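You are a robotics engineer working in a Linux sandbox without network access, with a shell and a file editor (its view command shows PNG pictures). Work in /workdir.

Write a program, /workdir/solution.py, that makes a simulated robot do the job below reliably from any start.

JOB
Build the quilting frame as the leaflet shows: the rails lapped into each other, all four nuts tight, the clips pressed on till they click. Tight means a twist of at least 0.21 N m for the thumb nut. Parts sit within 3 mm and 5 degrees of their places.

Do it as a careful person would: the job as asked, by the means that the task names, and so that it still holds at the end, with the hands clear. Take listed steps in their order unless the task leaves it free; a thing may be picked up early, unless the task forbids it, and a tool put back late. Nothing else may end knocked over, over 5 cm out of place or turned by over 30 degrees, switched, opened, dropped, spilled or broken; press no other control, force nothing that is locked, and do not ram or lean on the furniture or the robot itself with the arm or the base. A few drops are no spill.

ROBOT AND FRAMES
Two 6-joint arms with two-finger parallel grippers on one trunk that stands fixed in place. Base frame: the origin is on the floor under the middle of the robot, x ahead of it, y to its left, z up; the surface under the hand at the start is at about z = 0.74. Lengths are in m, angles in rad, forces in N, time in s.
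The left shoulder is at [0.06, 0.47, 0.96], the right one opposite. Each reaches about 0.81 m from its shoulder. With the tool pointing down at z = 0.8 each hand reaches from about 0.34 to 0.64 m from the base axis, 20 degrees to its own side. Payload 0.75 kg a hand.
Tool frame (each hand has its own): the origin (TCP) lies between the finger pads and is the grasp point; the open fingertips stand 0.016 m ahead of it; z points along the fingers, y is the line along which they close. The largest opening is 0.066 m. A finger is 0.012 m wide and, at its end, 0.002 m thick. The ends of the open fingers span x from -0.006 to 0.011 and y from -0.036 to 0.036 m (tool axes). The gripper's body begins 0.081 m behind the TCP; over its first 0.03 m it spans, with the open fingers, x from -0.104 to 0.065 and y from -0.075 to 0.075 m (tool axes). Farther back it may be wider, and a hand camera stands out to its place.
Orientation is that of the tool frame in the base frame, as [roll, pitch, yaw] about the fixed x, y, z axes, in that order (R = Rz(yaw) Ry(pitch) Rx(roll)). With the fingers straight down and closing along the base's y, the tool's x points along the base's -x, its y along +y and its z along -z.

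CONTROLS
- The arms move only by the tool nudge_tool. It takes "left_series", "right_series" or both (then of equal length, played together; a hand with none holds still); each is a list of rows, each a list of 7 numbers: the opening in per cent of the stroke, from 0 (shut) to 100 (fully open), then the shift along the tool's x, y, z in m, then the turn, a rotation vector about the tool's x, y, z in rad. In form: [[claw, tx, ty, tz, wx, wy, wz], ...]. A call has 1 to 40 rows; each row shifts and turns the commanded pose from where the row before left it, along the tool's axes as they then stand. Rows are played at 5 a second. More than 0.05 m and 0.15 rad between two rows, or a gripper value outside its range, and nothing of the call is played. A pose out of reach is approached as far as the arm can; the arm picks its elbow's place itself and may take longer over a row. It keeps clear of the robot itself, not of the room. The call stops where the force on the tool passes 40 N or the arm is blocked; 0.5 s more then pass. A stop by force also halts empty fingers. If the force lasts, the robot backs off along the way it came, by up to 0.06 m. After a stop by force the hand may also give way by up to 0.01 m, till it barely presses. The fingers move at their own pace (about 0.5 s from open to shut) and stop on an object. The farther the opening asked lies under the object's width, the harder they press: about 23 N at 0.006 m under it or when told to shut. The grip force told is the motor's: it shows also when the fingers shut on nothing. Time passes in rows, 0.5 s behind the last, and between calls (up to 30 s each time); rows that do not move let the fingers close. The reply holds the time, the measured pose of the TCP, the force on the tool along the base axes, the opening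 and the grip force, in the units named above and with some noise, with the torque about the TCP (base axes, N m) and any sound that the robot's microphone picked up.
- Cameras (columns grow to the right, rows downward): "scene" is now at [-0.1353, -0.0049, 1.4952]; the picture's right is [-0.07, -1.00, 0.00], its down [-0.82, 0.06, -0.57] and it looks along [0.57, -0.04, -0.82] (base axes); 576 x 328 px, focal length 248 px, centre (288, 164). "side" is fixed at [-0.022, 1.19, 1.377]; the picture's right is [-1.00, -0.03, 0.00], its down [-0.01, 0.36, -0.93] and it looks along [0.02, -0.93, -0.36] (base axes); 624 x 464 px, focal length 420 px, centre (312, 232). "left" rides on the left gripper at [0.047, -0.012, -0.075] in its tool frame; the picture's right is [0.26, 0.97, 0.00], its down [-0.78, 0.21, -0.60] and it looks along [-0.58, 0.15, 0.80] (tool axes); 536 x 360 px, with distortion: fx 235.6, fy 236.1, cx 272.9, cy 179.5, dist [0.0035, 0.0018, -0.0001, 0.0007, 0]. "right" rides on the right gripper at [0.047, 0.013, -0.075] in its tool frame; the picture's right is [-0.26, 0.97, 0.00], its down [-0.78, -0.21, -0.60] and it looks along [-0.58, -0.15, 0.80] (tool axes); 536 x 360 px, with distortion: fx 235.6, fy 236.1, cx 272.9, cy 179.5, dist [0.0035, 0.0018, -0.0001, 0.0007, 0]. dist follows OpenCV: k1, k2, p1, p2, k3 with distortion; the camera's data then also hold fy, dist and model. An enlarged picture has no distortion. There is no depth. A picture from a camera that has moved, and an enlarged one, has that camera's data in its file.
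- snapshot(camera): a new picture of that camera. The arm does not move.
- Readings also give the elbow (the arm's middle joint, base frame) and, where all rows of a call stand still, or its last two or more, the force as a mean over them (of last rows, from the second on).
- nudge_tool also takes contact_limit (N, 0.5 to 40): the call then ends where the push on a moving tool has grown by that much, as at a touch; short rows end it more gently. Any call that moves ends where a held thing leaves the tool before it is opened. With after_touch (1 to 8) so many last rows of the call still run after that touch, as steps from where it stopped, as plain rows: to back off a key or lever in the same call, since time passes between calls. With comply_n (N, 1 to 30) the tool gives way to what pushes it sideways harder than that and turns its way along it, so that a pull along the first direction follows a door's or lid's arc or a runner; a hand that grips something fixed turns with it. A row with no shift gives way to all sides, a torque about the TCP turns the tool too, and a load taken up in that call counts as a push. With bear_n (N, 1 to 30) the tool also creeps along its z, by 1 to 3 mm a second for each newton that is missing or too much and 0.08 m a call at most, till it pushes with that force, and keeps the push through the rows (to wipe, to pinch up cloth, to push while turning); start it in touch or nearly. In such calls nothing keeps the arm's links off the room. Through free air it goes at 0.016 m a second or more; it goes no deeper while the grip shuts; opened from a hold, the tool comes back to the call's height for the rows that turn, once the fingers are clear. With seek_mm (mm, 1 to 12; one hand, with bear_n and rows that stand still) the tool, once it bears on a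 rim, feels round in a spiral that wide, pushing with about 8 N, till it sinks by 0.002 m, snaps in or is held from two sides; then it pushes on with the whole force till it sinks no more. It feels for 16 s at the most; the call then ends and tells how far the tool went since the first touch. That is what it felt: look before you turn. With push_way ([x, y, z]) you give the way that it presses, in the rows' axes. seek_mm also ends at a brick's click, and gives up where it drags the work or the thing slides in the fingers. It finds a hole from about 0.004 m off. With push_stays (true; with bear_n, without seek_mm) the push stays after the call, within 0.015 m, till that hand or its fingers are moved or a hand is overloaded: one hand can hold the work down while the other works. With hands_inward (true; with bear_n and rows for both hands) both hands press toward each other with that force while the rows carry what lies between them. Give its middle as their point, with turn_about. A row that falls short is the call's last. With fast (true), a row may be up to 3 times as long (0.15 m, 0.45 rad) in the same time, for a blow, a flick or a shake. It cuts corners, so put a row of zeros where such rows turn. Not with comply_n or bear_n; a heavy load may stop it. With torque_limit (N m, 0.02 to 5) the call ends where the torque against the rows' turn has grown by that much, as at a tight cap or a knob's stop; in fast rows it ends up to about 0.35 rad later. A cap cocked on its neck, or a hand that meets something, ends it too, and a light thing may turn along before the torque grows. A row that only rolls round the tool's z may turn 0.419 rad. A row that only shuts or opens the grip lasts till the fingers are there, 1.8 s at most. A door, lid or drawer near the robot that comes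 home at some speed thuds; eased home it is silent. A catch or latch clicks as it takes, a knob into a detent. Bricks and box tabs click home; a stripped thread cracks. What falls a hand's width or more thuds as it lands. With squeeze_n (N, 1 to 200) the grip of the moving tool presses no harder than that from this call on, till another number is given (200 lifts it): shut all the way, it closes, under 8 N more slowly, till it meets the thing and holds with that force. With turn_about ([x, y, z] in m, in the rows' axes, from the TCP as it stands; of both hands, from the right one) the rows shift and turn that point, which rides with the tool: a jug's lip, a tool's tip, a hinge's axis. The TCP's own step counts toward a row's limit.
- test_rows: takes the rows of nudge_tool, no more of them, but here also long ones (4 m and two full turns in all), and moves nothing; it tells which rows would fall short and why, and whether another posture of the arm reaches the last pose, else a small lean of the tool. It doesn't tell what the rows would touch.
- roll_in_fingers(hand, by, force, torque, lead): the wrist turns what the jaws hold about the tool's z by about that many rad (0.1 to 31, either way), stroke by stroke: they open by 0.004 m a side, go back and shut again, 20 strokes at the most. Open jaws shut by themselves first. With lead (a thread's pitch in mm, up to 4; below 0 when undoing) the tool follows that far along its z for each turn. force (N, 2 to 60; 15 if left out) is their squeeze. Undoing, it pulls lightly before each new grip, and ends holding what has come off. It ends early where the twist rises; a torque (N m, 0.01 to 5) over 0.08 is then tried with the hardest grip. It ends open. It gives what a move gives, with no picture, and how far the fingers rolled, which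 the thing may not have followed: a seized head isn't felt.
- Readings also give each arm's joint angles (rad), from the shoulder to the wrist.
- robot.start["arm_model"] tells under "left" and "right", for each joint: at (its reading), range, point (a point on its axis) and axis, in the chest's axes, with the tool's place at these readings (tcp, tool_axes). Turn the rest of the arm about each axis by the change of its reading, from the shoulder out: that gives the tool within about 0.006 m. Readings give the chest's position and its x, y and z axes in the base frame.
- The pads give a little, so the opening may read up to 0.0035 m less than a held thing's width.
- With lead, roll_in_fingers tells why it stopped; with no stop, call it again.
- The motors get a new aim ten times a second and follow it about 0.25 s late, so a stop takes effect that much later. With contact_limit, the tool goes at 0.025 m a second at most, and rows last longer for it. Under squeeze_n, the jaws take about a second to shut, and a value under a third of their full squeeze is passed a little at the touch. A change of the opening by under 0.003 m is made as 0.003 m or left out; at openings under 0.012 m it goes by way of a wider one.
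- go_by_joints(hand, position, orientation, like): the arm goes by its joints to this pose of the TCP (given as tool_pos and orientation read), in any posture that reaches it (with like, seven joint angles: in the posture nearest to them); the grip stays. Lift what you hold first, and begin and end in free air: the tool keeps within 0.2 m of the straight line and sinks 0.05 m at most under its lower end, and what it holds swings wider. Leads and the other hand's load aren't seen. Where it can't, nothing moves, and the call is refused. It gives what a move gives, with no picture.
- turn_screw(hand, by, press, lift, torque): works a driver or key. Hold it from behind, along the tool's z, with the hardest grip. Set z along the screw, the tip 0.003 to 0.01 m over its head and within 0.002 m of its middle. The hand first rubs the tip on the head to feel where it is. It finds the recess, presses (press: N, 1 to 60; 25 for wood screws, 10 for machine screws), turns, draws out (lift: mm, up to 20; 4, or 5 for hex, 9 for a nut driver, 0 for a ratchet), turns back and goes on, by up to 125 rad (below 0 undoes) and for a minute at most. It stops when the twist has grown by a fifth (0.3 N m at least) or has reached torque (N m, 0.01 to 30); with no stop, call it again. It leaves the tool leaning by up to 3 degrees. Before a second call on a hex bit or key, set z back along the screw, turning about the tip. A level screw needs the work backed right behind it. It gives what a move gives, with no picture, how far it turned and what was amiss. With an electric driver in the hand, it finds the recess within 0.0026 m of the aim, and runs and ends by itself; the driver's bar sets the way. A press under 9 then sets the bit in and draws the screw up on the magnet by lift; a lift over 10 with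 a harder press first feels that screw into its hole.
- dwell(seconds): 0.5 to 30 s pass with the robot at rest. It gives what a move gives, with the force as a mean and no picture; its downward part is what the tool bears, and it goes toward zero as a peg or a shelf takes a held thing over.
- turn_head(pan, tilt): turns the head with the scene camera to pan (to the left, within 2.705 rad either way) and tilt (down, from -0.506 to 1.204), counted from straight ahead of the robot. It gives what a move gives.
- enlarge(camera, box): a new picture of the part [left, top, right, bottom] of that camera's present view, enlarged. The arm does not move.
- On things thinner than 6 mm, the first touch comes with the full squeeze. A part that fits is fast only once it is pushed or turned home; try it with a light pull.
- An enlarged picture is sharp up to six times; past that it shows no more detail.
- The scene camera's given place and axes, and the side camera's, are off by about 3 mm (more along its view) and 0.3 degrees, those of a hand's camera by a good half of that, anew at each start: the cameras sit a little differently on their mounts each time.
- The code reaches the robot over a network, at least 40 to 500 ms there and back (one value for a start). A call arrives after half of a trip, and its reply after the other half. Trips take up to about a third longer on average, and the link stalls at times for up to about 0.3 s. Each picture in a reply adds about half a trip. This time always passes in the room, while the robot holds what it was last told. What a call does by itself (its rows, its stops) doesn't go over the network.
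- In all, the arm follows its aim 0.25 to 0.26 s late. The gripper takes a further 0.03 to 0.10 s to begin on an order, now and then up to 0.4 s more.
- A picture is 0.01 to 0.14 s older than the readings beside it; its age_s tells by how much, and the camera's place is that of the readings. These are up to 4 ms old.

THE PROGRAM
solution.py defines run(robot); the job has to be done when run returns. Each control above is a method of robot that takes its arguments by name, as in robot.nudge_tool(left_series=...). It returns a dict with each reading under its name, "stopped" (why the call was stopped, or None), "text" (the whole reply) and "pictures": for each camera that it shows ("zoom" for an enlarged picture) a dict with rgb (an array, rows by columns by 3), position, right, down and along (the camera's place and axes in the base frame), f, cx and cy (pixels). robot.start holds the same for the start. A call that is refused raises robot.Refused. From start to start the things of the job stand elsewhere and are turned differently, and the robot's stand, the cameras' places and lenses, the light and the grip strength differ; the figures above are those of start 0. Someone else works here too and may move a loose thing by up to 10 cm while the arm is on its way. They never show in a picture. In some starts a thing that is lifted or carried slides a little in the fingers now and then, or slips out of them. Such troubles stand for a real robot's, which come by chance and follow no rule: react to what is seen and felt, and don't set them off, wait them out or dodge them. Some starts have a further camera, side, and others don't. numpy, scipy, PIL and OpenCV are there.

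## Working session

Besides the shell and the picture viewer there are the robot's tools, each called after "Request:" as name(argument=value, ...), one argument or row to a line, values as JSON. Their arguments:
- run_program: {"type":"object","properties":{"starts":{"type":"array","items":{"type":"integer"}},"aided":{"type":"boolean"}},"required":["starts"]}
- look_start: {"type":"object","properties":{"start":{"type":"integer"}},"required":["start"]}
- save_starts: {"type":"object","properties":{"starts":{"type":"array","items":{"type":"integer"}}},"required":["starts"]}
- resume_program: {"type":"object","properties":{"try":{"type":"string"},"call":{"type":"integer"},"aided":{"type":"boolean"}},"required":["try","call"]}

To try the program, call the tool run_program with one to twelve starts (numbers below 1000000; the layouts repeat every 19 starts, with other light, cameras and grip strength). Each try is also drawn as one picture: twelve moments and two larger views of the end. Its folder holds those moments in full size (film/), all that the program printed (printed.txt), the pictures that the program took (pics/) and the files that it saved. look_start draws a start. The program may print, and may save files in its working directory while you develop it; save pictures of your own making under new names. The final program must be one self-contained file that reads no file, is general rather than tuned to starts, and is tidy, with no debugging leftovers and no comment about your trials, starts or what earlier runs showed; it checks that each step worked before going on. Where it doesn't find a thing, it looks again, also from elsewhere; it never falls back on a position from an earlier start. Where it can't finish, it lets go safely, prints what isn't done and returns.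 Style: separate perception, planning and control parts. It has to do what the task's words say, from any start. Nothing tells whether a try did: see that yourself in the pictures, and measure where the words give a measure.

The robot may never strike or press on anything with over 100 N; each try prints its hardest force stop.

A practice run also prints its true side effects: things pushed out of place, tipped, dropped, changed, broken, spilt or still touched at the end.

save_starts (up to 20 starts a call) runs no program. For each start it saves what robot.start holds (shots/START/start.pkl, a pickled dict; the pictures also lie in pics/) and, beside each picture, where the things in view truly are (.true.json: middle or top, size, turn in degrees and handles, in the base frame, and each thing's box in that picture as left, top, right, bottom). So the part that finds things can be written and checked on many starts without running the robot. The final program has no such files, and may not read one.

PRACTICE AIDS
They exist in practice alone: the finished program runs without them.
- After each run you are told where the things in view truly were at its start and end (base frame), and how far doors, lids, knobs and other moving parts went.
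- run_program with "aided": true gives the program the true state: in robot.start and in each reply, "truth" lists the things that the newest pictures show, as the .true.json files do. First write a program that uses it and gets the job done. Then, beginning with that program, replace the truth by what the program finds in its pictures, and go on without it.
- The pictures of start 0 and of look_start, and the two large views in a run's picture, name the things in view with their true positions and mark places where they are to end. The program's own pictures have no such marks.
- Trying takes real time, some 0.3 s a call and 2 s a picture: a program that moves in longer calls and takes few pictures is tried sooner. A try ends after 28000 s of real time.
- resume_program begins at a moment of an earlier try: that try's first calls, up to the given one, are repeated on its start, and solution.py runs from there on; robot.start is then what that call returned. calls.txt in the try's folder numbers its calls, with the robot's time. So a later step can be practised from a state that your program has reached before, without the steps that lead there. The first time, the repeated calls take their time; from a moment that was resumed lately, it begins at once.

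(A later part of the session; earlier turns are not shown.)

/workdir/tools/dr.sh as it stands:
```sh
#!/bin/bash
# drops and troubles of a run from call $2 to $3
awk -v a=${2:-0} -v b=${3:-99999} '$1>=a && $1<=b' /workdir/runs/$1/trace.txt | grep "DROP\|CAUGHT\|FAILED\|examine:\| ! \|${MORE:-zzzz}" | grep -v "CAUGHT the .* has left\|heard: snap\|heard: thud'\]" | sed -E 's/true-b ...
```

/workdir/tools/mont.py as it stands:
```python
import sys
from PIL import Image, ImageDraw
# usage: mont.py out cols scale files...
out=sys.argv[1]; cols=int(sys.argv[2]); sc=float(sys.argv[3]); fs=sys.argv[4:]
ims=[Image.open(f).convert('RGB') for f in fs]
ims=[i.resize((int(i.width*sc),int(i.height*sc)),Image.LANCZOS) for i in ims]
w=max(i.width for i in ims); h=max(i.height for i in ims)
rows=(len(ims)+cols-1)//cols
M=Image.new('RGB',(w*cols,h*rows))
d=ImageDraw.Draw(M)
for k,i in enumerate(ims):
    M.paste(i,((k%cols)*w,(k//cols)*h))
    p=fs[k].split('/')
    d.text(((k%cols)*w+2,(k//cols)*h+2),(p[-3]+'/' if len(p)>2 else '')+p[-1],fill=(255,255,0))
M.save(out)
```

```bash
cd /workdir && cat > tools/ends.py <<'E'
"""end views of a batch around the frame -> tmp/a.png"""
import sys,glob,cv2,numpy as np
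ims=[]
for f in sorted(glob.glob(f'/workdir/runs/{sys.argv[1]}_start*/film.png')):
    im=cv2.imread(f)[600:1000,:640]; m=(im[...,0]>230)&(im[...,2]>230)&(im[...,1]<60); ys,xs=np.nonzero(m)
    c=(float(xs.min()+xs.max())/2,float(ys.min()+ys.max())/2); a=cv2.resize(cv2.getRectSubPix(im,(150,130),c),None,fx=2.5,fy=2.5,interpolation=cv2.INTER_CUBIC)
    cv2.putText(a,f.split('start')[1][:-9],(4,20),0,.7,(255,255,255),2); ims.append(a)
while len(ims)%4: ims.append(0*ims[0])
cv2.imwrite('/workdir/tmp/a.png',np.vstack([np.hstack(ims[k:k+4]) for k in range(0,len(ims),4)]))
E
python3 tools/ends.py 040; head -c 600 runs/040_start571/calls.txt; for d in runs/040_*; do echo $d $(grep -c "thud" $d/calls.txt) $(grep -c "snap'\|heard: snap" $d/calls.txt); done | head -3
```

```text
1 0.9 s go_by_joints
2 9.8 s nudge_tool
3 12.5 s nudge_tool
4 14.0 s turn_head
5 14.3 s snapshot
6 15.5 s go_by_joints
7 23.8 s nudge_tool
8 24.1 s enlarge
9 24.6 s enlarge
10 25.0 s enlarge
11 25.5 s enlarge
12 26.0 s enlarge
13 26.5 s enlarge
14 35.0 s go_by_joints
15 43.9 s nudge_tool
16 44.9 s nudge_tool
17 45.3 s snapshot
18 46.5 s go_by_joints
19 51.1 s nudge_tool
20 51.4 s snapshot
21 52.7 s go_by_joints
22 58.9 s nudge_tool
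23 59.2 s snapshot
24 60.4 s go_by_joints
25 63.8 s nudge_tool
26 64.1 s snapshot
27 65.4 s go_by_joints
28 69.7 s nudge_tool
29 70.1 s snapshot
30 71.4 s go_by_joiruns/040_start570 0 0
runs/040_start571 0 0
runs/040_start572 0 0
```

View /workdir/tmp/a.png

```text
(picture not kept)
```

View /workdir/runs/040_start571/film.png

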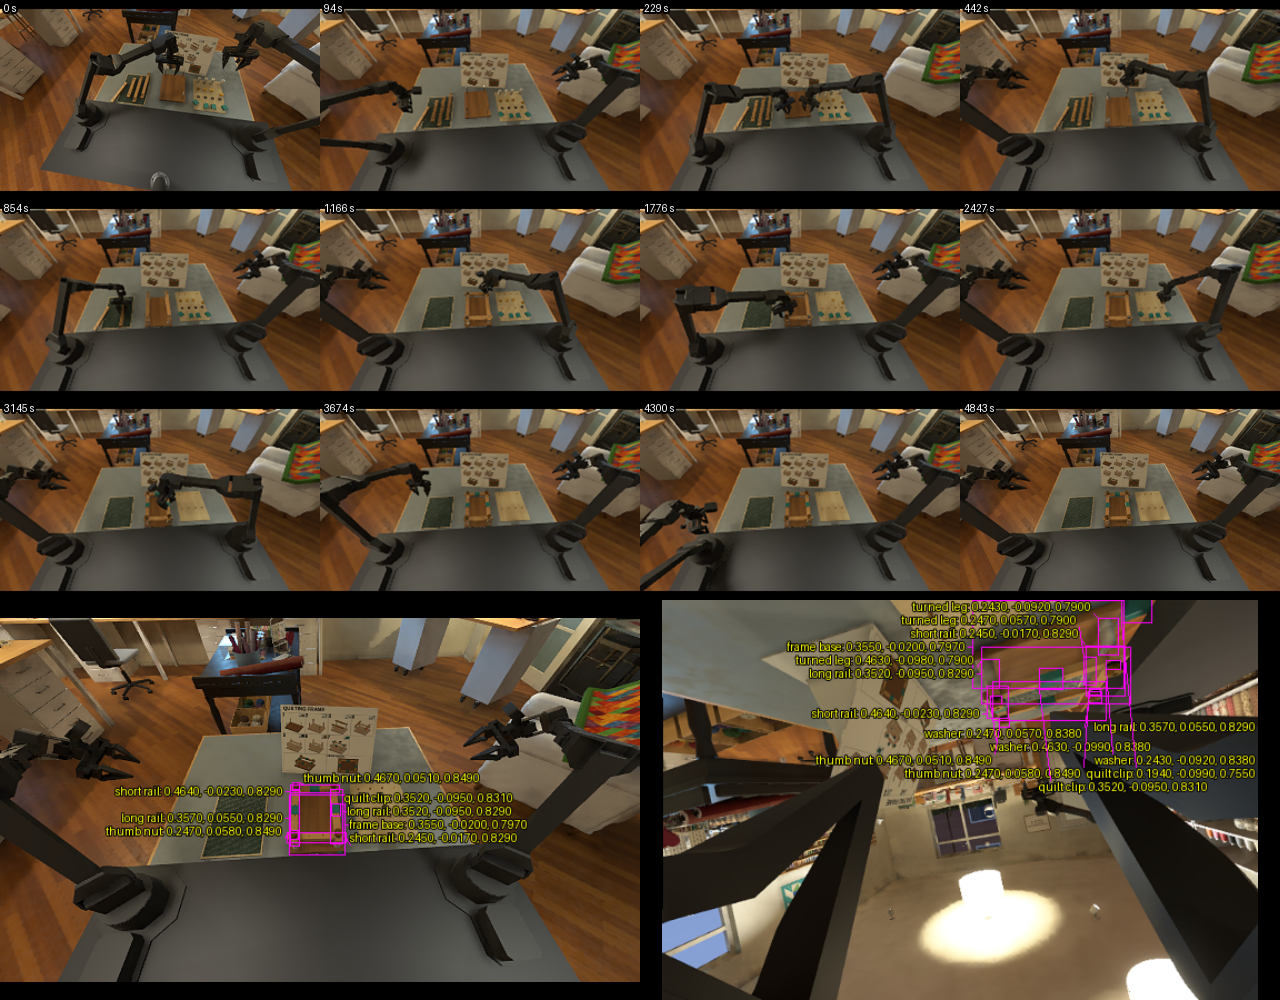

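```bash
cd /workdir; printf "import sys; sys.path.insert(0,'/workdir/dev')\nfrom tracer import *\nrun=main()\n" > solution.py; cmp dev/core.py tmp/solution_v3.py && echo core-same; (time timeout 550 python3 tmp/smoke.py 3 0.01) 2>&1 | grep -v "fingers \[" | tail -7
```

```text
core-same
Trying again, as the short rail has swung in the fingers.
Trying again, as the thumb nut has swung in the fingers.
The frame is built. The nuts took 0.38, 0.38, 0.38, 0.38 N m; 4 clips were heard to click.

real	1m12.188s
user	1m38.468s
sys	0m0.743s
```

```bash
cd /workdir; cat solution.py; tail -1 /tmp/smoke_start3/trace.txt
```

```text
import sys; sys.path.insert(0,'/workdir/dev')
from tracer import *
run=main()
1567 2021 END cpu 99 rss 217
```

Request:
run_program(
  starts=[581,588,573,575,576,578,580,583,587,600,607],
  aided=true,
)

```text
start 581: the program ran to its end; ended at 2536 s after 1729 calls; force stops 0; side effects: none; picture: runs/041_start581/film.png
truly, at the start (base frame, m): frame base middle [0.459, -0.006, 0.797], turned -80.0 degrees; long rail middle [0.445, 0.203, 0.757], turned 1.0 degrees; short rail middle [0.401, 0.324, 0.757], turned -1.0 degrees; long rail middle [0.511, 0.265, 0.757], turned 180.0 degrees; short rail middle [0.497, 0.389, 0.757], turned -2.0 degrees; turned leg middle [0.534, -0.254, 0.778], turned 174.0 degrees; washer middle [0.412, -0.219, 0.757], turned -90.0 degrees; turned leg middle [0.585, -0.271, 0.778], turned -150.0 degrees; washer middle [0.412, -0.273, 0.757], turned -90.0 degrees; turned leg middle [0.562, -0.327, 0.778], turned -90.0 degrees; washer middle [0.412, -0.327, 0.757], turned -90.0 degrees; turned leg middle [0.572, -0.399, 0.778], turned 136.0 degrees; washer middle [0.412, -0.381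, 0.757], turned -90.0 degrees; thumb nut middle [0.591, -0.222, 0.756], turned 94.0 degrees; quilt clip middle [0.337, -0.219, 0.756], turned 0.0 degrees; thumb nut middle [0.487, -0.273, 0.756], turned -90.0 degrees
truly, at the end (base frame, m): frame base middle [0.341, -0.033, 0.797], turned -84.0 degrees; long rail middle [0.415, -0.025, 0.829], turned -84.0 degrees; short rail middle [0.352, -0.142, 0.829], turned -174.0 degrees; long rail middle [0.266, -0.04, 0.829], turned 96.0 degrees; short rail middle [0.33, 0.077, 0.829], turned 6.0 degrees; turned leg middle [0.277, -0.15, 0.79], turned -146.0 degrees; washer middle [0.405, 0.084, 0.838], turned -114.0 degrees; turned leg middle [0.405, 0.084, 0.79], turned -147.0 degrees; washer middle [0.256, 0.069, 0.838], turned 6.0 degrees; turned leg middle [0.256, 0.07, 0.79], turned -27.0 degrees; washer middle [0.427, -0.134, 0.838], turned -66.0 degrees; turned leg middle [0.426, -0.135, 0.79], turned 160.0 degrees; washer middle [0.278, -0.15, 0.838], turned -43.0 degrees; thumb nut middle [0.405, 0.084, 0.849], turned 161.0 degrees; quilt clip middle [0.266, -0.04, 0.831], turned 96.0 degrees; thumb nut middle [0.256, 0.069, 0.849], turned -55.0 degrees
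The frame is built. The nuts took 0.34, 0.35, 0.37, 0.41 N m; 4 clips were heard to click.

start 588: the program ran to its end; ended at 2567 s after 1669 calls; force stops 0; side effects: none; picture: runs/041_start588/film.png
truly, at the start (base frame, m): frame base middle [0.457, -0.003, 0.797], turned 83.0 degrees; long rail middle [0.436, 0.199, 0.757], turned 3.0 degrees; short rail middle [0.432, 0.307, 0.757], turned 3.0 degrees; long rail middle [0.434, 0.253, 0.757], turned 3.0 degrees; short rail middle [0.404, 0.366, 0.757], turned 8.0 degrees; turned leg middle [0.512, -0.219, 0.778], turned -90.0 degrees; washer middle [0.362, -0.219, 0.757], turned -90.0 degrees; turned leg middle [0.512, -0.273, 0.778], turned -90.0 degrees; washer middle [0.362, -0.273, 0.757], turned -90.0 degrees; turned leg middle [0.512, -0.327, 0.778], turned -90.0 degrees; washer middle [0.362, -0.327, 0.757], turned -90.0 degrees; turned leg middle [0.512, -0.381, 0.778], turned -90.0 degrees; washer middle [0.362, -0.381, 0.757], turned -90.0 degrees; thumb nut middle [0.437, -0.219, 0.756], turned -90.0 degrees; quilt clip middle [0.305, -0.217, 0.756], turned -11.0 degrees; thumb nut middle [0.468, -0.268, 0.756], turned 35.0 degrees
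truly, at the end (base frame, m): frame base middle [0.322, -0.035, 0.797], turned 91.0 degrees; long rail middle [0.247, -0.037, 0.829], turned -89.0 degrees; short rail middle [0.32, 0.074, 0.829], turned 1.0 degrees; long rail middle [0.397, -0.035, 0.829], turned 91.0 degrees; short rail middle [0.324, -0.146, 0.829], turned 1.0 degrees; turned leg middle [0.395, 0.076, 0.79], turned -86.0 degrees; turned leg middle [0.245, 0.074, 0.79], turned -85.0 degrees; washer middle [0.245, 0.073, 0.838], turned -120.0 degrees; turned leg middle [0.249, -0.147, 0.79], turned -51.0 degrees; washer middle [0.399, -0.144, 0.838], turned -71.0 degrees; turned leg middle [0.399, -0.144, 0.79], turned -71.0 degrees; washer middle [0.249, -0.147, 0.838], turned -49.0 degrees; thumb nut middle [0.394, 0.076, 0.849], turned -141.0 degrees; quilt clip middle [0.247, -0.037, 0.831], turned -89.0 degrees; thumb nut middle [0.399, -0.144, 0.849], turned 13.0 degrees; quilt clip middle [0.324, -0.146, 0.83], turned 1.0 degrees
Trying again, as the leg isn't seen where it should be.
Trying again, as the thumb nut isn't seen where it should be.
The frame is built. The nuts took 0.39, 0.36, 0.34, 0.35 N m; 4 clips were heard to click.

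start 573: the program ran to its end; ended at 2760 s after 1899 calls; force stops 0; side effects: none; picture: runs/041_start573/film.png
truly, at the start (base frame, m): frame base middle [0.535, -0.056, 0.797], turned -13.0 degrees; long rail middle [0.505, 0.149, 0.757], turned -11.0 degrees; short rail middle [0.526, 0.255, 0.757], turned -11.0 degrees; long rail middle [0.515, 0.202, 0.757], turned -11.0 degrees; short rail middle [0.459, 0.339, 0.757], turned 167.0 degrees; turned leg middle [0.612, -0.269, 0.778], turned -90.0 degrees; washer middle [0.462, -0.269, 0.757], turned -90.0 degrees; turned leg middle [0.612, -0.323, 0.778], turned -90.0 degrees; washer middle [0.462, -0.323, 0.757], turned -90.0 degrees; turned leg middle [0.631, -0.384, 0.778], turned -63.0 degrees; washer middle [0.462, -0.377, 0.757], turned -90.0 degrees; turned leg middle [0.612, -0.431, 0.778], turned -90.0 degrees; washer middle [0.462, -0.431, 0.757], turned -90.0 degrees; thumb nut middle [0.568, -0.252, 0.756], turned -67.0 degrees; quilt clip middle [0.387, -0.269, 0.756], turned 0.0 degrees; thumb nut middle [0.516, -0.301, 0.756], turned -32.0 degrees
truly, at the end (base frame, m): frame base middle [0.414, -0.105, 0.797], turned -1.0 degrees; long rail middle [0.416, -0.03, 0.829], turned -1.0 degrees; short rail middle [0.305, -0.103, 0.829], turned -91.0 degrees; long rail middle [0.413, -0.18, 0.829], turned 179.0 degrees; short rail middle [0.524, -0.107, 0.829], turned -91.0 degrees; turned leg middle [0.307, -0.028, 0.79], turned -52.0 degrees; washer middle [0.526, -0.033, 0.838], turned -141.0 degrees; turned leg middle [0.526, -0.033, 0.79], turned -79.0 degrees; washer middle [0.522, -0.183, 0.838], turned -112.0 degrees; turned leg middle [0.302,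 -0.177, 0.79], turned -10.0 degrees; washer middle [0.303, -0.178, 0.838], turned -50.0 degrees; turned leg middle [0.523, -0.183, 0.79], turned -52.0 degrees; washer middle [0.306, -0.027, 0.838], turned -37.0 degrees; thumb nut middle [0.526, -0.033, 0.849], turned -105.0 degrees; quilt clip middle [0.305, -0.103, 0.83], turned 88.0 degrees; thumb nut middle [0.306, -0.028, 0.849], turned -13.0 degrees
Trying again, as the base isn't seen where it should be.
Trying again, as the thumb nut has left the fingers.
The frame is built. The nuts took 0.34, 0.35, 0.39, 0.34 N m; 4 clips were heard to click.

start 575: the program ran to its end; ended at 2637 s after 1742 calls; force stops 0; side effects: none; picture: runs/041_start575/film.png
truly, at the start (base frame, m): frame base middle [0.421, -0.102, 0.797], turned -81.0 degrees; long rail middle [0.401, 0.117, 0.757], turned 10.0 degrees; short rail middle [0.383, 0.223, 0.757], turned 10.0 degrees; long rail middle [0.392, 0.17, 0.757], turned 10.0 degrees; short rail middle [0.374, 0.277, 0.757], turned 10.0 degrees; turned leg middle [0.543, -0.32, 0.778], turned -73.0 degrees; washer middle [0.363, -0.319, 0.757], turned -90.0 degrees; turned leg middle [0.513, -0.373, 0.778], turned -90.0 degrees; washer middle [0.363, -0.373, 0.757], turned -90.0 degrees; turned leg middle [0.513, -0.427, 0.778], turned -90.0 degrees; washer middle [0.363, -0.427, 0.757], turned -90.0 degrees; turned leg middle [0.544, -0.476, 0.778], turned 60.0 degrees; washer middle [0.363, -0.481, 0.757], turned -90.0 degrees; thumb nut middle [0.487, -0.311, 0.756], turned -105.0 degrees; quilt clip middle [0.284, -0.306, 0.756], turned 75.0 degrees; thumb nut middle [0.468, -0.364, 0.756], turned 27.0 degrees
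truly, at the end (base frame, m): frame base middle [0.419, -0.1, 0.797], turned -79.0 degrees; long rail middle [0.493, -0.087, 0.829], turned -79.0 degrees; short rail middle [0.399, 0.008, 0.829], turned -169.0 degrees; long rail middle [0.345, -0.114, 0.829], turned -79.0 degrees; short rail middle [0.439, -0.208, 0.829], turned -169.0 degrees; turned leg middle [0.472, 0.022, 0.79], turned -71.0 degrees; washer middle [0.472, 0.022, 0.838], turned -130.0 degrees; turned leg middle [0.513, -0.194, 0.79], turned -69.0 degrees; washer middle [0.325, -0.006, 0.838], turned -130.0 degrees; turned leg middle [0.324, -0.007, 0.79], turned -52.0 degrees; washer middle [0.513, -0.194, 0.838], turned 30.0 degrees; turned leg middle [0.366, -0.222, 0.79], turned 109.0 degrees; washer middle [0.366, -0.222, 0.838], turned -49.0 degrees; thumb nut middle [0.513, -0.194, 0.849], turned -100.0 degrees; quilt clip middle [0.345, -0.114, 0.831], turned 101.0 degrees; thumb nut middle [0.472, 0.022, 0.849], turned 113.0 degrees
The frame is built. The nuts took 0.38, 0.37, 0.36, 0.41 N m; 4 clips were heard to click.

start 576: the program ran to its end; ended at 3244 s after 1839 calls; force stops 0; side effects: none; picture: runs/041_start576/film.png
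truly, at the start (base frame, m): frame base middle [0.425, 0.049, 0.797], turned 103.0 degrees; long rail middle [0.4, 0.249, 0.757], turned 0.0 degrees; short rail middle [0.4, 0.357, 0.757], turned 0.0 degrees; long rail middle [0.4, 0.303, 0.757], turned 0.0 degrees; short rail middle [0.467, 0.439, 0.757], turned 176.0 degrees; turned leg middle [0.512, -0.169, 0.778], turned -90.0 degrees; washer middle [0.362, -0.169, 0.757], turned -90.0 degrees; turned leg middle [0.512, -0.223, 0.778], turned -90.0 degrees; washer middle [0.362, -0.223, 0.757], turned -90.0 degrees; turned leg middle [0.535, -0.288, 0.778], turned 156.0 degrees; washer middle [0.362, -0.277, 0.757], turned -90.0 degrees; turned leg middle [0.488, -0.327, 0.778], turned -18.0 degrees; washer middle [0.362, -0.331, 0.757], turned -90.0 degrees; thumb nut middle [0.437, -0.169, 0.756], turned -90.0 degrees; quilt clip middle [0.296, -0.148, 0.756], turned -32.0 degrees; thumb nut middle [0.418, -0.216, 0.756], turned -139.0 degrees
truly, at the end (base frame, m): frame base middle [0.326, 0.017, 0.797], turned 85.0 degrees; long rail middle [0.251, 0.024, 0.829], turned -96.0 degrees; short rail middle [0.315, -0.093, 0.829], turned 174.0 degrees; long rail middle [0.4, 0.01, 0.829], turned 84.0 degrees; short rail middle [0.336, 0.126, 0.829], turned 175.0 degrees; turned leg middle [0.411, 0.119, 0.79], turned -69.0 degrees; washer middle [0.411, 0.119, 0.838], turned -137.0 degrees; turned leg middle [0.262, 0.133, 0.79], turned -82.0 degrees; turned leg middle [0.241, -0.086, 0.79], turned -137.0 degrees; washer middle [0.39, -0.1, 0.838], turned -67.0 degrees; turned leg middle [0.39, -0.1, 0.79], turned 20.0 degrees; washer middle [0.241, -0.085, 0.838], turned -46.0 degrees; thumb nut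 middle [0.411, 0.119, 0.849], turned -122.0 degrees; quilt clip middle [0.336, 0.126, 0.83], turned 175.0 degrees; thumb nut middle [0.261, 0.133, 0.849], turned -157.0 degrees; quilt clip middle [0.4, 0.01, 0.831], turned -96.0 degrees
Trying again, as the leg isn't seen where it should be.
Trying again, as the leg isn't seen from nearby.
Trying again, as the leg isn't seen where it should be.
Trying again, as the leg isn't seen from nearby.
Trying again, as the leg isn't seen from nearby.
Trying again, as the leg isn't seen from nearby.
Trying again, as the leg isn't seen from nearby.
Trying again, as the leg has swung in the fingers.
Trying again, as the thumb nut has left the fingers.
The frame is built. The nuts took 0.37, 0.36, 0.35, 0.34 N m; 4 clips were heard to click.

start 578: the program ran to its end; ended at 2478 s after 1639 calls; force stops 0; side effects: none; picture: runs/041_start578/film.png
truly, at the start (base frame, m): frame base middle [0.522, 0.046, 0.797], turned 99.0 degrees; long rail middle [0.45, 0.251, 0.757], turned -1.0 degrees; short rail middle [0.452, 0.359, 0.757], turned -1.0 degrees; long rail middle [0.451, 0.305, 0.757], turned -1.0 degrees; short rail middle [0.42, 0.415, 0.757], turned -6.0 degrees; turned leg middle [0.537, -0.146, 0.778], turned -171.0 degrees; washer middle [0.414, -0.168, 0.757], turned -90.0 degrees; turned leg middle [0.564, -0.221, 0.778], turned -90.0 degrees; washer middle [0.414, -0.222, 0.757], turned -90.0 degrees; turned leg middle [0.564, -0.275, 0.778], turned -90.0 degrees; washer middle [0.414, -0.276, 0.757], turned -90.0 degrees; turned leg middle [0.565, -0.329, 0.778], turned -90.0 degrees; washer middle [0.415, -0.33, 0.757], turned -90.0 degrees; thumb nut middle [0.489, -0.167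, 0.756], turned -90.0 degrees; quilt clip middle [0.339, -0.168, 0.756], turned 0.0 degrees; thumb nut middle [0.489, -0.221, 0.756], turned -90.0 degrees
truly, at the end (base frame, m): frame base middle [0.318, 0.013, 0.797], turned 89.0 degrees; long rail middle [0.394, 0.011, 0.829], turned -91.0 degrees; short rail middle [0.317, -0.097, 0.829], turned -1.0 degrees; long rail middle [0.244, 0.014, 0.829], turned -91.0 degrees; short rail middle [0.32, 0.123, 0.829], turned -1.0 degrees; turned leg middle [0.396, 0.121, 0.79], turned 170.0 degrees; washer middle [0.395, 0.122, 0.838], turned -162.0 degrees; turned leg middle [0.246, 0.124, 0.79], turned -89.0 degrees; washer middle [0.245, 0.124, 0.838], turned -99.0 degrees; turned leg middle [0.241, -0.096, 0.79], turned -54.0 degrees; washer middle [0.241, -0.095, 0.838], turned -51.0 degrees; turned leg middle [0.391, -0.098, 0.79], turned -63.0 degrees; washer middle [0.391, -0.098, 0.838], turned -61.0 degrees; thumb nut middle [0.395, 0.121, 0.849], turned -98.0 degrees; quilt clip middle [0.244, 0.014, 0.831], turned 89.0 degrees; thumb nut middle [0.245, 0.124, 0.849], turned -7.0 degrees
The frame is built. The nuts took 0.36, 0.37, 0.34, 0.37 N m; 4 clips were heard to click.

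start 580: the program ran to its end; ended at 3096 s after 1881 calls; force stops 0; side effects: none; picture: runs/041_start580/film.png
truly, at the start (base frame, m): frame base middle [0.55, -0.004, 0.797], turned -103.0 degrees; long rail middle [0.596, 0.22, 0.757], turned 3.0 degrees; short rail middle [0.591, 0.328, 0.757], turned 3.0 degrees; long rail middle [0.593, 0.274, 0.757], turned 3.0 degrees; short rail middle [0.588, 0.382, 0.757], turned 3.0 degrees; turned leg middle [0.662, -0.219, 0.778], turned -90.0 degrees; washer middle [0.512, -0.219, 0.757], turned -90.0 degrees; turned leg middle [0.685, -0.275, 0.778], turned -115.0 degrees; washer middle [0.512, -0.273, 0.757], turned -90.0 degrees; turned leg middle [0.689, -0.337, 0.778], turned -70.0 degrees; washer middle [0.512, -0.327, 0.757], turned -90.0 degrees; turned leg middle [0.676, -0.407, 0.778], turned -132.0 degrees; washer middle [0.512, -0.381, 0.757], turned -90.0 degrees; thumb nut middle [0.587, -0.219, 0.756], turned -90.0 degrees; quilt clip middle [0.451, -0.22, 0.756], turned -133.0 degrees; thumb nut middle [0.587, -0.273, 0.756], turned -90.0 degrees
truly, at the end (base frame, m): frame base middle [0.416, -0.029, 0.797], turned -91.0 degrees; long rail middle [0.491, -0.03, 0.829], turned -91.0 degrees; short rail middle [0.418, 0.081, 0.829], turned -1.0 degrees; long rail middle [0.341, -0.028, 0.829], turned -91.0 degrees; short rail middle [0.415, -0.139, 0.829], turned -1.0 degrees; turned leg middle [0.493, 0.08, 0.79], turned -36.0 degrees; washer middle [0.343, 0.082, 0.838], turned -99.0 degrees; turned leg middle [0.34, -0.138, 0.79], turned -160.0 degrees; washer middle [0.339, -0.138, 0.838], turned -63.0 degrees; turned leg middle [0.49, -0.14, 0.79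], turned -58.0 degrees; turned leg middle [0.343, 0.082, 0.79], turned -98.0 degrees; washer middle [0.49, -0.14, 0.838], turned -84.0 degrees; thumb nut middle [0.343, 0.082, 0.849], turned -113.0 degrees; quilt clip middle [0.341, -0.028, 0.831], turned -91.0 degrees; thumb nut middle [0.34, -0.138, 0.849], turned -66.0 degrees; quilt clip middle [0.415, -0.139, 0.83], turned -1.0 degrees
Trying again, as the leg isn't seen where it should be.
Trying again, as the leg isn't seen from nearby.
Trying again, as the short rail has left the fingers.
Trying again, as the short rail has left the fingers.
The frame is built. The nuts took 0.37, 0.42, 0.38, 0.35 N m; 4 clips were heard to click.

start 583: the program ran to its end; ended at 2446 s after 1759 calls; force stops 0; side effects: none; picture: runs/041_start583/film.png
truly, at the start (base frame, m): frame base middle [0.49, -0.076, 0.797], turned -90.0 degrees; long rail middle [0.536, 0.125, 0.757], turned 174.0 degrees; short rail middle [0.5, 0.257, 0.757], turned 0.0 degrees; long rail middle [0.5, 0.203, 0.757], turned 0.0 degrees; short rail middle [0.554, 0.342, 0.757], turned 168.0 degrees; turned leg middle [0.613, -0.269, 0.778], turned -90.0 degrees; washer middle [0.463, -0.269, 0.757], turned -90.0 degrees; turned leg middle [0.613, -0.323, 0.778], turned -90.0 degrees; washer middle [0.463, -0.323, 0.757], turned -90.0 degrees; turned leg middle [0.613, -0.377, 0.778], turned -90.0 degrees; washer middle [0.463, -0.377, 0.757], turned -90.0 degrees; turned leg middle [0.613, -0.431, 0.778], turned -90.0 degrees; washer middle [0.463, -0.431, 0.757], turned -90.0 degrees; thumb nut middle [0.551, -0.249, 0.756], turned 7.0 degrees; quilt clip middle [0.36, -0.271, 0.752], turned 90.0 degrees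; thumb nut middle [0.538, -0.323, 0.756], turned -90.0 degrees
truly, at the end (base frame, m): frame base middle [0.396, -0.07, 0.797], turned -77.0 degrees; long rail middle [0.323, -0.086, 0.829], turned 103.0 degrees; short rail middle [0.371, 0.038, 0.829], turned 13.0 degrees; long rail middle [0.469, -0.052, 0.829], turned -77.0 degrees; short rail middle [0.42, -0.176, 0.829], turned -167.0 degrees; turned leg middle [0.445, 0.055, 0.79], turned 3.0 degrees; washer middle [0.444, 0.055, 0.838], turned -105.0 degrees; turned leg middle [0.348, -0.193, 0.79], turned -68.0 degrees; washer middle [0.493, -0.16, 0.838], turned -108.0 degrees; turned leg middle [0.494, -0.16, 0.79], turned -68.0 degrees; washer middle [0.298, 0.021, 0.838], turned -96.0 degrees; turned leg middle [0.299, 0.021, 0.79], turned -31.0 degrees; washer middle [0.348, -0.193, 0.838], turned -57.0 degrees; thumb nut middle [0.445, 0.054, 0.849], turned -16.0 degrees; quilt clip middle [0.42, -0.176, 0.83], turned 13.0 degrees; thumb nut middle [0.348, -0.193, 0.849], turned -70.0 degrees
The frame is built. The nuts took 0.34, 0.41, 0.35, 0.38 N m; 4 clips were heard to click.

start 587: the program ran to its end; ended at 2571 s after 1648 calls; force stops 0; side effects: none; picture: runs/041_start587/film.png
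truly, at the start (base frame, m): frame base middle [0.466, -0.075, 0.797], turned -169.0 degrees; long rail middle [0.435, 0.162, 0.757], turned 6.0 degrees; short rail middle [0.424, 0.27, 0.757], turned 6.0 degrees; long rail middle [0.429, 0.216, 0.757], turned 6.0 degrees; short rail middle [0.364, 0.319, 0.757], turned -166.0 degrees; turned leg middle [0.563, -0.269, 0.778], turned -90.0 degrees; washer middle [0.413, -0.269, 0.757], turned -90.0 degrees; turned leg middle [0.543, -0.312, 0.778], turned -69.0 degrees; washer middle [0.413, -0.323, 0.757], turned -90.0 degrees; turned leg middle [0.54, -0.369, 0.778], turned -61.0 degrees; washer middle [0.413, -0.377, 0.757], turned -90.0 degrees; turned leg middle [0.563, -0.431, 0.778], turned -90.0 degrees; washer middle [0.413, -0.431, 0.757], turned -90.0 degrees; thumb nut middle [0.488, -0.269, 0.756], turned -90.0 degrees; quilt clip middle [0.338, -0.269, 0.756], turned 0.0 degrees; thumb nut middle [0.488, -0.323, 0.756], turned -90.0 degrees
truly, at the end (base frame, m): frame base middle [0.373, -0.091, 0.797], turned 178.0 degrees; long rail middle [0.375, -0.016, 0.829], turned -2.0 degrees; short rail middle [0.263, -0.088, 0.829], turned 88.0 degrees; long rail middle [0.371, -0.166, 0.829], turned 178.0 degrees; short rail middle [0.483, -0.094, 0.829], turned -92.0 degrees; turned leg middle [0.485, -0.019, 0.79], turned -110.0 degrees; washer middle [0.485, -0.02, 0.838], turned -131.0 degrees; turned leg middle [0.266, -0.013, 0.79], turned -20.0 degrees; washer middle [0.481, -0.169, 0.838], turned -114.0 degrees; turned leg middle [0.481, -0.169, 0.79], turned -29.0 degrees; washer middle [0.262, -0.162, 0.838], turned -54.0 degrees; turned leg middle [0.262, -0.162, 0.79], turned -54.0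 degrees; washer middle [0.266, -0.013, 0.838], turned -32.0 degrees; thumb nut middle [0.486, -0.02, 0.849], turned -142.0 degrees; quilt clip middle [0.263, -0.088, 0.83], turned 88.0 degrees; thumb nut middle [0.481, -0.17, 0.849], turned -92.0 degrees
The frame is built. The nuts took 0.35, 0.37, 0.35, 0.40 N m; 4 clips were heard to click.

start 600: the program ran to its end; ended at 2820 s after 1777 calls; force stops 0; side effects: none; picture: runs/041_start600/film.png
truly, at the start (base frame, m): frame base middle [0.459, -0.005, 0.797], turned -80.0 degrees; long rail middle [0.445, 0.203, 0.757], turned 1.0 degrees; short rail middle [0.401, 0.325, 0.757], turned -1.0 degrees; long rail middle [0.511, 0.265, 0.757], turned -180.0 degrees; short rail middle [0.497, 0.389, 0.757], turned -2.0 degrees; turned leg middle [0.534, -0.254, 0.778], turned 175.0 degrees; washer middle [0.413, -0.219, 0.757], turned -90.0 degrees; turned leg middle [0.585, -0.271, 0.778], turned -150.0 degrees; washer middle [0.413, -0.273, 0.757], turned -90.0 degrees; turned leg middle [0.563, -0.327, 0.778], turned -90.0 degrees; washer middle [0.413, -0.327, 0.757], turned -90.0 degrees; turned leg middle [0.572, -0.399, 0.778], turned 136.0 degrees; washer middle [0.413, -0.381, 0.757], turned -90.0 degrees; thumb nut middle [0.591, -0.222, 0.756], turned 94.0 degrees; quilt clip middle [0.338, -0.219, 0.756], turned 0.0 degrees; thumb nut middle [0.488, -0.273, 0.756], turned -90.0 degrees
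truly, at the end (base frame, m): frame base middle [0.333, -0.031, 0.797], turned -88.0 degrees; long rail middle [0.407, -0.029, 0.829], turned -88.0 degrees; short rail middle [0.336, -0.141, 0.829], turned 2.0 degrees; long rail middle [0.258, -0.033, 0.829], turned 92.0 degrees; short rail middle [0.329, 0.079, 0.829], turned 2.0 degrees; turned leg middle [0.254, 0.077, 0.79], turned -156.0 degrees; washer middle [0.404, 0.082, 0.838], turned -130.0 degrees; turned leg middle [0.412, -0.139, 0.79], turned -116.0 degrees; washer middle [0.255, 0.076, 0.838], turned -108.0 degrees; turned leg middle [0.262, -0.143, 0.79], turned -51.0 degrees; washer middle [0.262, -0.143, 0.838], turned -61.0 degrees; turned leg middle [0.404, 0.081, 0.79], turned 123.0 degrees; washer middle [0.412, -0.138, 0.838], turned -71.0 degrees; thumb nut middle [0.404, 0.081, 0.849], turned 161.0 degrees; quilt clip middle [0.258, -0.033, 0.831], turned 92.0 degrees; thumb nut middle [0.254, 0.076, 0.849], turned -5.0 degrees
Trying again, as the leg isn't seen where it should be.
Trying again, as the leg isn't seen where it should be.
The frame is built. The nuts took 0.40, 0.37, 0.38, 0.36 N m; 4 clips were heard to click.

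start 607: the program ran to its end; ended at 2755 s after 1689 calls; force stops 0; side effects: none; picture: runs/041_start607/film.png
truly, at the start (base frame, m): frame base middle [0.457, -0.003, 0.797], turned 83.0 degrees; long rail middle [0.436, 0.199, 0.757], turned 3.0 degrees; short rail middle [0.432, 0.307, 0.757], turned 3.0 degrees; long rail middle [0.434, 0.253, 0.757], turned 3.0 degrees; short rail middle [0.404, 0.366, 0.757], turned 8.0 degrees; turned leg middle [0.512, -0.219, 0.778], turned -90.0 degrees; washer middle [0.362, -0.219, 0.757], turned -90.0 degrees; turned leg middle [0.512, -0.273, 0.778], turned -90.0 degrees; washer middle [0.362, -0.273, 0.757], turned -90.0 degrees; turned leg middle [0.512, -0.327, 0.778], turned -90.0 degrees; washer middle [0.362, -0.327, 0.757], turned -90.0 degrees; turned leg middle [0.512, -0.381, 0.778], turned -90.0 degrees; washer middle [0.362, -0.381, 0.757], turned -90.0 degrees; thumb nut middle [0.437, -0.219, 0.756], turned -90.0 degrees; quilt clip middle [0.305, -0.217, 0.756], turned -11.0 degrees; thumb nut middle [0.468, -0.268, 0.756], turned 35.0 degrees
truly, at the end (base frame, m): frame base middle [0.329, -0.025, 0.797], turned 93.0 degrees; long rail middle [0.404, -0.022, 0.829], turned -88.0 degrees; short rail middle [0.324, 0.084, 0.829], turned 3.0 degrees; long rail middle [0.254, -0.029, 0.829], turned -88.0 degrees; short rail middle [0.333, -0.135, 0.829], turned 2.0 degrees; turned leg middle [0.399, 0.088, 0.79], turned -87.0 degrees; washer middle [0.399, 0.088, 0.838], turned -128.0 degrees; turned leg middle [0.409, -0.132, 0.79], turned -70.0 degrees; washer middle [0.249, 0.081, 0.838], turned -88.0 degrees; turned leg middle [0.249, 0.081, 0.79],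 turned -72.0 degrees; washer middle [0.259, -0.139, 0.838], turned -58.0 degrees; turned leg middle [0.259, -0.138, 0.79], turned -39.0 degrees; washer middle [0.408, -0.132, 0.838], turned -68.0 degrees; thumb nut middle [0.399, 0.088, 0.849], turned -122.0 degrees; quilt clip middle [0.333, -0.135, 0.83], turned -178.0 degrees; thumb nut middle [0.249, 0.081, 0.849], turned 103.0 degrees
The frame is built. The nuts took 0.38, 0.35, 0.35, 0.35 N m; 4 clips were heard to click.
```

```bash
cd /workdir; cp tmp/solution_v3.py solution.py; for r in 576 580 600; do echo "== $r"; MORE="TROUBLE\|reconsider:\|hunt" tools/dr.sh 041_start$r 0 600 | head -30; done
```

```text
== 576
107  TROUBLE the leg isn't seen where it should be
128  reconsider: False up [ 1. 0 -0.]
128  TROUBLE the leg isn't seen from nearby
150  reconsider: True up [ 0 0 1.]
150  examine: [ 510 -167 777] up [ 0 0 1.] d [ 1.1 -1.8 0.1] z0.748 tilt0
153  TROUBLE the leg isn't seen where it should be
174  reconsider: False up [ 1. 0 -0.1]
174  TROUBLE the leg isn't seen from nearby
196  reconsider: False up [ 1. 0 -0.2]
196  TROUBLE the leg isn't seen from nearby
218  reconsider: False up [ 1. 0 -0.]
218  TROUBLE the leg isn't seen from nearby
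240  reconsider: False up [ 1. 0 -0.1]
240  TROUBLE the leg isn't seen from nearby
262  reconsider: True up [ 0 0 1.]
262  examine: [ 486 -324 777] up [ 0 0 1.] d [ 1.8 -2.2 0.2] z0.748 tilt0
280  TROUBLE the leg has swung in the fingers
323  reconsider: True up [0 0 1.]
323  examine: [390 46 790] up [0 0 1.] d [ 2. -2.4 -0.1] z0.76 tilt0
472  ! ['the right tool went since the first touch: [0.0005, 0.0027, -0.0076]', 'stopped in row 2 (right hand): it sank and bears again
== 580
111  TROUBLE the leg isn't seen where it should be
132  reconsider: False up [ 0.9 0 -0.5]
132  TROUBLE the leg isn't seen from nearby
149  reconsider: True up [ 0 0 1.]
149  examine: [ 693 -339 777] up [ 0 0 1.] d [-4.4 2.8 0.3] z0.748 tilt0
267  ! ['the right tool went since the first touch: [-0.0023, -0.0013, -0.0525]'] [0.9, 1.5, 3.5]
443  ! ['stopped in row 7 (right hand): the held thing left the tool; the commanded '] [0.7, -0.2, -3.4]
444  TROUBLE the short rail has left the fingers
470  reconsider: True up [ 0 0 1.]
470  examine: [453 23 844] up [ 0 0 1.] d [-4.6 2.8 0.7] z0.836 tilt0
535  ! ['stopped in row 6 (left hand): the held thing left the tool; the commanded p'] [1.0, -0.2, -2.5]
536  TROUBLE the short rail has left the fingers
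560  reconsider: True up [0 0 1.]
560  examine: [596 334 756] up [0 0 1.] d [-4.1 2.4 0.4] z0.748 tilt0
== 600
113  hunt leg5
128  reconsider: True up [0 0 1.]
128  examine: [ 571 -394 776] up [0 0 1.] d [ 0.5 -4.3 1.6] z0.748 tilt0
131  TROUBLE the leg isn't seen where it should be
152  reconsider: True up [ 0 0 1.]
152  examine: [ 562 -322 777] up [ 0 0 1.] d [ 0.9 -4.5 0.9] z0.748 tilt0
235  TROUBLE the leg isn't seen where it should be
256  reconsider: True up [ 0 0 1.]
256  examine: [ 583 -266 776] up [ 0 0 1.] d [ 1.1 -4.9 1.3] z0.748 tilt0
330  ! ['the right tool went since the first touch: [-0.0014, -0.0004, -0.0561]'] [-1.9, -4.5, 6.5]
```

```bash
cd /workdir && cat src/42_world.py
```

```text
class Scene:
    """All that is known of the table and the things on it."""

    def __init__(self):
        self.belief = Belief()
        self.base = Body(self.belief, BASE)
        self.parts = [Body(self.belief, kind) for kind, count in KIT.items() for _ in range(count)]
        self.platform = Fixture(PLATFORM, pose((0.08, 0, TABLE)))
        self.table, self.trays, self.easel = None, [], None
        self.phantoms, self.proof = [], 0.58     # what was taken for a part, but showed less of its outline than this

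    def known(self):
        return [body for body in [self.base, *self.parts]
                if body.known and (self.base.known or body.parent is not self.base)]

    def loose(self, kind=None):
        return [body for body in self.parts if body.known and body.parent is None and kind in (None, body.kind)]

    def mounted(self, *kinds):
        return [body for body in self.parts if body.known and body.parent is self.base and body.kind in kinds]

    def rails(self):
        return self.mounted(LONG_RAIL, SHORT_RAIL)

    def things(self):
        return [*self.known(), *self.trays, self.platform, self.easel]

    def on_table(self, points, margin):
        return np.all((points[..., :2] > self.table[0] + margin) & (points[..., :2] < self.table[1] - margin), axis=-1)

    def levels(self, points, more=(), margin=0.0):
        """The height of the table, a tray, the base plate or a further thing under each point or near it."""
        levels = np.full(points.shape[:-1], TABLE)
        for thing in [*self.trays, *[self.base] * self.base.known, *more]:
            top, T = thing.kind.solids[0], thing.pose()
            inside = np.all(np.abs(apply(inverse(T), points)[..., :2]) < top.high[:2] + margin, axis=-1)
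            levels[inside] = T[2, 3] + top.high[2]
        return levels

    def lyings(self, kind, T, eye):
        """Where a loose thing may lie that shows from an eye as it would at T: the poses, each with its doubt."""
        middle = apply(T, kind.middle)
        way, bottom = (eye - middle) / (eye - middle)[2], middle[2] - np.abs(T[2, :3]) @ kind.extent / 2
        points = apply(T, kind.cloud()) + way * (TABLE + 0.008 - bottom)
        levels = [TABLE] if kind is BASE else [self.levels(points, margin=margin) for margin in (-0.004, 0.004)]
        low, high = np.min(levels), np.max(levels)
        level, rise, tip = (high, 0.5, 0.3) if high == low else (0.3 * low + 0.7 * high, 4, 8)
        if kind is WASHER:      # it may sit on a peg's collar
            level, rise = level + 0.006, 3
        tips = tip * np.minimum(1, 0.04 / (np.abs(T[[1, 0], :3]) @ kind.extent))
        yield shifted(T, way * (level - bottom)), doubt([3, 3, rise], [*tips, 6 * min(1, 0.08 / kind.extent[0])])
        on_rail = shifted(T, way * (RAIL_TOP - bottom))
        borne = apply(on_rail, [kind.middle] if kind.small else kind.cloud())
        if kind in KIT and room(borne, self.rails(), 0.03).min() < middle[2] - bottom + 0.002:
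            yield on_rail, kind.doubt(T, 4, 1.5 if kind.small else 4)

    def fit(self, view, bodies=None):
        """Fits some things, or all known ones but the loose ones far off, to a picture; gives the evidence."""
        view.locate()
        far = [body for body in self.loose() if view.depth(body.middle()) / view.focal[0] > 1.8 * MM]
        bodies = bodies or [body for body in self.known() if body not in far]
        others = [body for body in self.known() if body not in bodies]
        return fit_view(self.belief, view, bodies, others, isinstance(view.owner, Hand)) if bodies else Evidence()

    def fit_all(self, views):
        evidence = Evidence()
        for view in views:
            evidence.add(self.fit(view))
        return evidence

    def find_among(self, body, parent, poses, sigmas, views):
        """Gives a body the one of some poses on a parent that the pictures bear out best; tells whether they do."""
        before, trials = self.belief.save(), []
        for T in poses:
            self.belief.restore(before)
            body.put(parent.pose() @ T, sigmas, parent)
            trials.append((self.fit_all(views).share(body), body.anchor, self.belief.save()))
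            if trials[-1][0] > 0.8:
                break
        share, body.anchor, after = max(trials, key=first)
        self.belief.restore(after)
        return share > 0.55

    def track(self, view, watched):
        """Like fit, but a watched body that isn't where it should be is sought in ever wider surroundings."""
        before = self.belief.save()
        evidence, after = self.fit(view), self.belief.save()
        for body, scale in itertools.product(watched, (1, 3)):
            if evidence.share(body, 1) < 0.7:
                self.belief.restore(before)
                body.loosen(scale * body.freedom())
                loosened, trial = self.belief.save(), self.fit(view)
                if trial.share(body) > max(0.55, evidence.share(body) + 0.15) and trial.amount(body) > 6 + 2 * scale:
                    evidence, before, after = trial, loosened, self.belief.save()
        self.belief.restore(after)
        for body in self.loose():
            body.doubtful |= evidence.sought[body] > 15 and evidence.share(body) < 0.2
        return evidence

    def find_furniture(self, overview):
        bare = ndimage.binary_opening(overview.shares["table"] > 0.5, np.ones((7, 7))) & ~overview.cover(self.platform)
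        if not bare.any():
            raise Trouble("the table isn't seen")
        rows, columns = [np.flatnonzero(counts > counts.max() / 3)[[-1, 0]] for counts in map(bare.sum, (1, 0))]
        self.table = overview.ground[rows, columns, :2] + [[-0.006], [0.006]]
        overview.erase(~self.on_table(overview.ground, 0.01))
        furniture = [Fixture(EASEL, overview.find_easel())]
        for kind in (PARTS_TRAY, RAIL_TRAY):
            overview.erase(overview.cover(furniture[-1]))
            places = overview.find(kind, kind.rests, 2)
            if not places:
                raise Trouble(f"the {kind.name} isn't seen")
            T = places[0][0][1]
            furniture.append(Fixture(kind, pose(T[:3, 3], rotation(Z * wrap(heading(T[:3, 0]), np.pi)))))
        self.easel, *self.trays = furniture
        for body in self.parts:
            body.anchor = self.trays[int(body.kind.long)].pose()

    def survey(self, views):
        """Checks the base and the loose things against pictures from one place, and looks in them for missing ones."""
        fresh = self.easel is None
        if fresh:
            self.find_furniture(Overview(views))
        self.base.loosen(self.base.freedom() / 3)
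        evidence = self.fit_all(views)
        for body in self.loose():
            if evidence.share(body, 1) < 0.55:
                body.lose()
        self.base.known = evidence.share(self.base) > 0.65
        self.search(views, fallen=not fresh)

    def search(self, views, fallen=True):
        """Looks for the missing things in pictures from one place."""
        overview = Overview(views)
        overview.erase(~self.on_table(overview.ground, 0.005) | overview.cover(self.easel))
        for kind in [BASE, *KIT]:
            missing = [body for body in [self.base, *self.parts] if body.kind is kind and not body.known]
            if missing:
                supports = [self.base, *self.rails()] if kind.small else [self.base]
                for body in self.known() * (kind is not BASE):
                    overview.erase(overview.cover(body), ["plate"] if body in supports else None)
                places = overview.find(kind, kind.rests if fallen else kind.rests[:1], 2 * len(missing) + 4)
                for needed, poses in itertools.product((0.8, 0.55), places):
                    if missing and self.confirm(missing[-1], poses, views, needed):
                        missing.pop().doubtful = fallen

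    def relent(self):
        """Gives what was rejected another chance, as a part that is half hidden shows but poorly."""
        self.phantoms, self.proof = [], max(0.42, self.proof - 0.08)

    def reconsider(self, body, wholes, close_ups):
        """Finds from several sides in which rest a loose body lies, or how it leans; tells whether it shows at all."""
        kind, middle, random = body.kind, body.middle(), np.random.default_rng(0)
        starts, trials = [(body.pose(), body.freedom())], []
        for overview in (Overview([view]) for view in wholes):
            for other in self.loose(kind):
                overview.erase(overview.cover(other) & (other is not body))
            for _, T in overview.poses_at(kind, kind.rests, overview.cell(middle).round().astype(int)):
                starts += self.lyings(kind, T, overview.eye)
        for start in starts:
            body.put(*start)
            trials.append((self.refine(body, close_ups) + 0.04, body.pose()))
        while len(trials) < 200 and max(map(first, trials)) < 0.81 - len(trials) / 1500:
            _, T = sorted(trials, key=first)[int(len(trials) * (1 - random.random() ** 3))]
            body.put(kind.variant(T, random), kind.doubt(T, 3, 4))
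            trials.append((self.refine(body, random.permutation(close_ups)), body.pose()))
        share, T = max(trials, key=first)
        body.put(kind.levelled(T), kind.doubt(T, 1, 0.7))
        return share > self.proof and self.on_table(body.middle(), -0.01)

    def refine(self, body, views):
        """Fits one body to pictures whose places aren't quite known; gives the share found of its outline."""
        for _ in range(2):
            evidence = Evidence()
            for view in views:
                body.loosen(body.kind.doubt(body.pose(), 0.5, 0.3))
                evidence.add(self.fit(view, [body]))
            body.put(body.pose(), body.kind.doubt(body.pose(), 0.7, 0.7))
        return evidence.amount(body) / (evidence.sought[body] + 13 * len(views))    # a short stretch may fit by chance

    def confirm(self, body, poses, views, needed):
        """Gives a missing body the one of these poses that the picture's edges bear out best, if any."""
        score, T = max(poses, key=first)
        middle = apply(T, body.kind.middle)
        view = max(views, key=lambda v: np.minimum(v.project(middle), v.shape - v.project(middle)).min())
        refuted = any(kind is body.kind and size((point - middle)[:2]) < 0.015 for kind, point in self.phantoms)
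        if score < 0.25 or refuted or any(other.covers(view.eye, middle) for other in self.loose()):
            return False
        before, former, trials = self.belief.save(), body.anchor, []
        for score, T in poses:
            T = max(T @ body.kind.symmetries, key=lambda S: S[:3, 0] @ former[:3, 0]) if body is self.base else T
            for lying in self.lyings(body.kind, T, view.eye):
                self.belief.restore(before)
                body.put(*lying)
                share = self.fit(view, [body, *(part for part in self.known() if part.parent is body)]).share(body)
                trials.append((share + 0.3 * score + 0.03 * (T[2, 2] > 0.9), share, body.anchor, self.belief.save()))
        _, share, anchor, after = max(trials, key=first)
        body.known = share > needed
        body.anchor = anchor if body.known else former
        self.belief.restore(after if body.known else before)
        return body.known
```

```bash
cd /workdir && W=150 tools/sg.sh 041_start576 100 112; W=150 tools/sg.sh 041_start576 150 156;  W=150 tools/sg.sh 041_start576 262 300; python3 tools/mont.py tmp/a.png 3 0.9 runs/041_start576/ov/0107r.jpg runs/041_start576/ov/0153r.jpg runs/041_start580/ov/0111r.jpg runs/041_start600/ov/0131r.jpg runs/041_start600/ov/0235r.jpg runs/041_start576/ov/0280r.jpg; grep -n "^LEG" -A4 src/20_shapes.py
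```

```text
 104 246 survey: known 21 base [330 20 749.9] -94.3 fallen []
 104 246 == fill leg@[-110 75.] rss 154
 104 246 approach leg7 right tilt 46 at [ 432.8 -148. 866.2] up [-8.3 1.5 56.4]
 107 259 look ba9 | leg7 [ 0 0 0 0 0 0.]
 107 259 TROUBLE the leg isn't seen where it should be
 150 347 reconsider: True up [ 0 0 1.]
 150 347 examine: [ 510.9 -167.2 777.9] up [ 0 0 1.] true-belief [ 1.1 -1.8 0.1] z0.748 tilt0 yaw-90.0
 150 347 approach leg5 right tilt 51 at [ 423.4 -293.1 852.1] up [-7.1 3.8 56.4]
 153 364 look ba8 | leg5 [0 0 0 0 0 0.]
 153 364 TROUBLE the leg isn't seen where it should be
 262 606 reconsider: True up [ 0 0 1.]
 262 606 examine: [ 486.2 -324.8 777.8] up [ 0 0 1.] true-belief [ 1.8 -2.2 0.2] z0.748 tilt0 yaw-18.0
 262 606 approach leg7 right tilt 46 at [ 511. -167.3 777.8] up [-0.8 0 57. ]
 265 615 look | leg7 [0 0 0 0 0 0 ]
 267 617 look | leg7 [ 0 0 0 0 0 0 ]
 269 619 look | leg7 [0 0 0 0 0 0 ]
 277 630 look | leg7 [ 0 0 0 0 1. 0 ]
 277 630 pick: in hand [ 0 0 0 0 1. 0 ]
 277 630 bring_over leg@[-110 75.] 
 280 639 look lo9 lo8 sh9 sh7 | leg7 [0 0 0 0 0 -0.]
 280 639 find_among: True [0.33, 0.2, 0.48, 0.18, 0.54, 0.22, 0.27, 0.21, 0.32, 0.26, 0.45, 0.22, 0.45, 0.19, 0.46, 0.11, 0.28, 0.2, 0.52, 0.24, 0.56,
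 280 639 TROUBLE the leg has swung in the fingers
 292 655 survey: known 21 base [329.8 20.8 749.6] -94.4 fallen ['leg7']
 292 655 put_aside 
 293 655 look ba8 | leg7 [ 0 0 0 0 0 -0.]
 293 655 find_among: True [0.24, 0.21, 0.22, 0.3, 0.21, 0.59, 0.25, 0.51, 0.26, 0.55, 0.33, 0.51, 0.24, 0.49, 0.6, 0.64, 0.62, 0.44, 0.19, 0.54, 0.3, 
 293 655 set_down 
 297 678 look ba9 lo7 | leg7 [0 0 1.2 0 2. 0 ]
200:LEG = Kind("leg", {"white": 1, "black": 0.6}, Cylinder(12, 0, 60, WHITE, 1), [], [Bore(4.6, 60), Bore(4.6, 0, -1)],
201-           [ON_FRONT], True)
202-LONG_RAIL = rail_kind("long rail", 110, (0, 8))
203-SHORT_RAIL = rail_kind("short rail", 75, (8, 16))
204-WASHER = Kind("washer", {"black": 1}, Cylinder(12, 0, 5, DARK, 1), reversible=True)
```

View /workdir/tmp/a.png

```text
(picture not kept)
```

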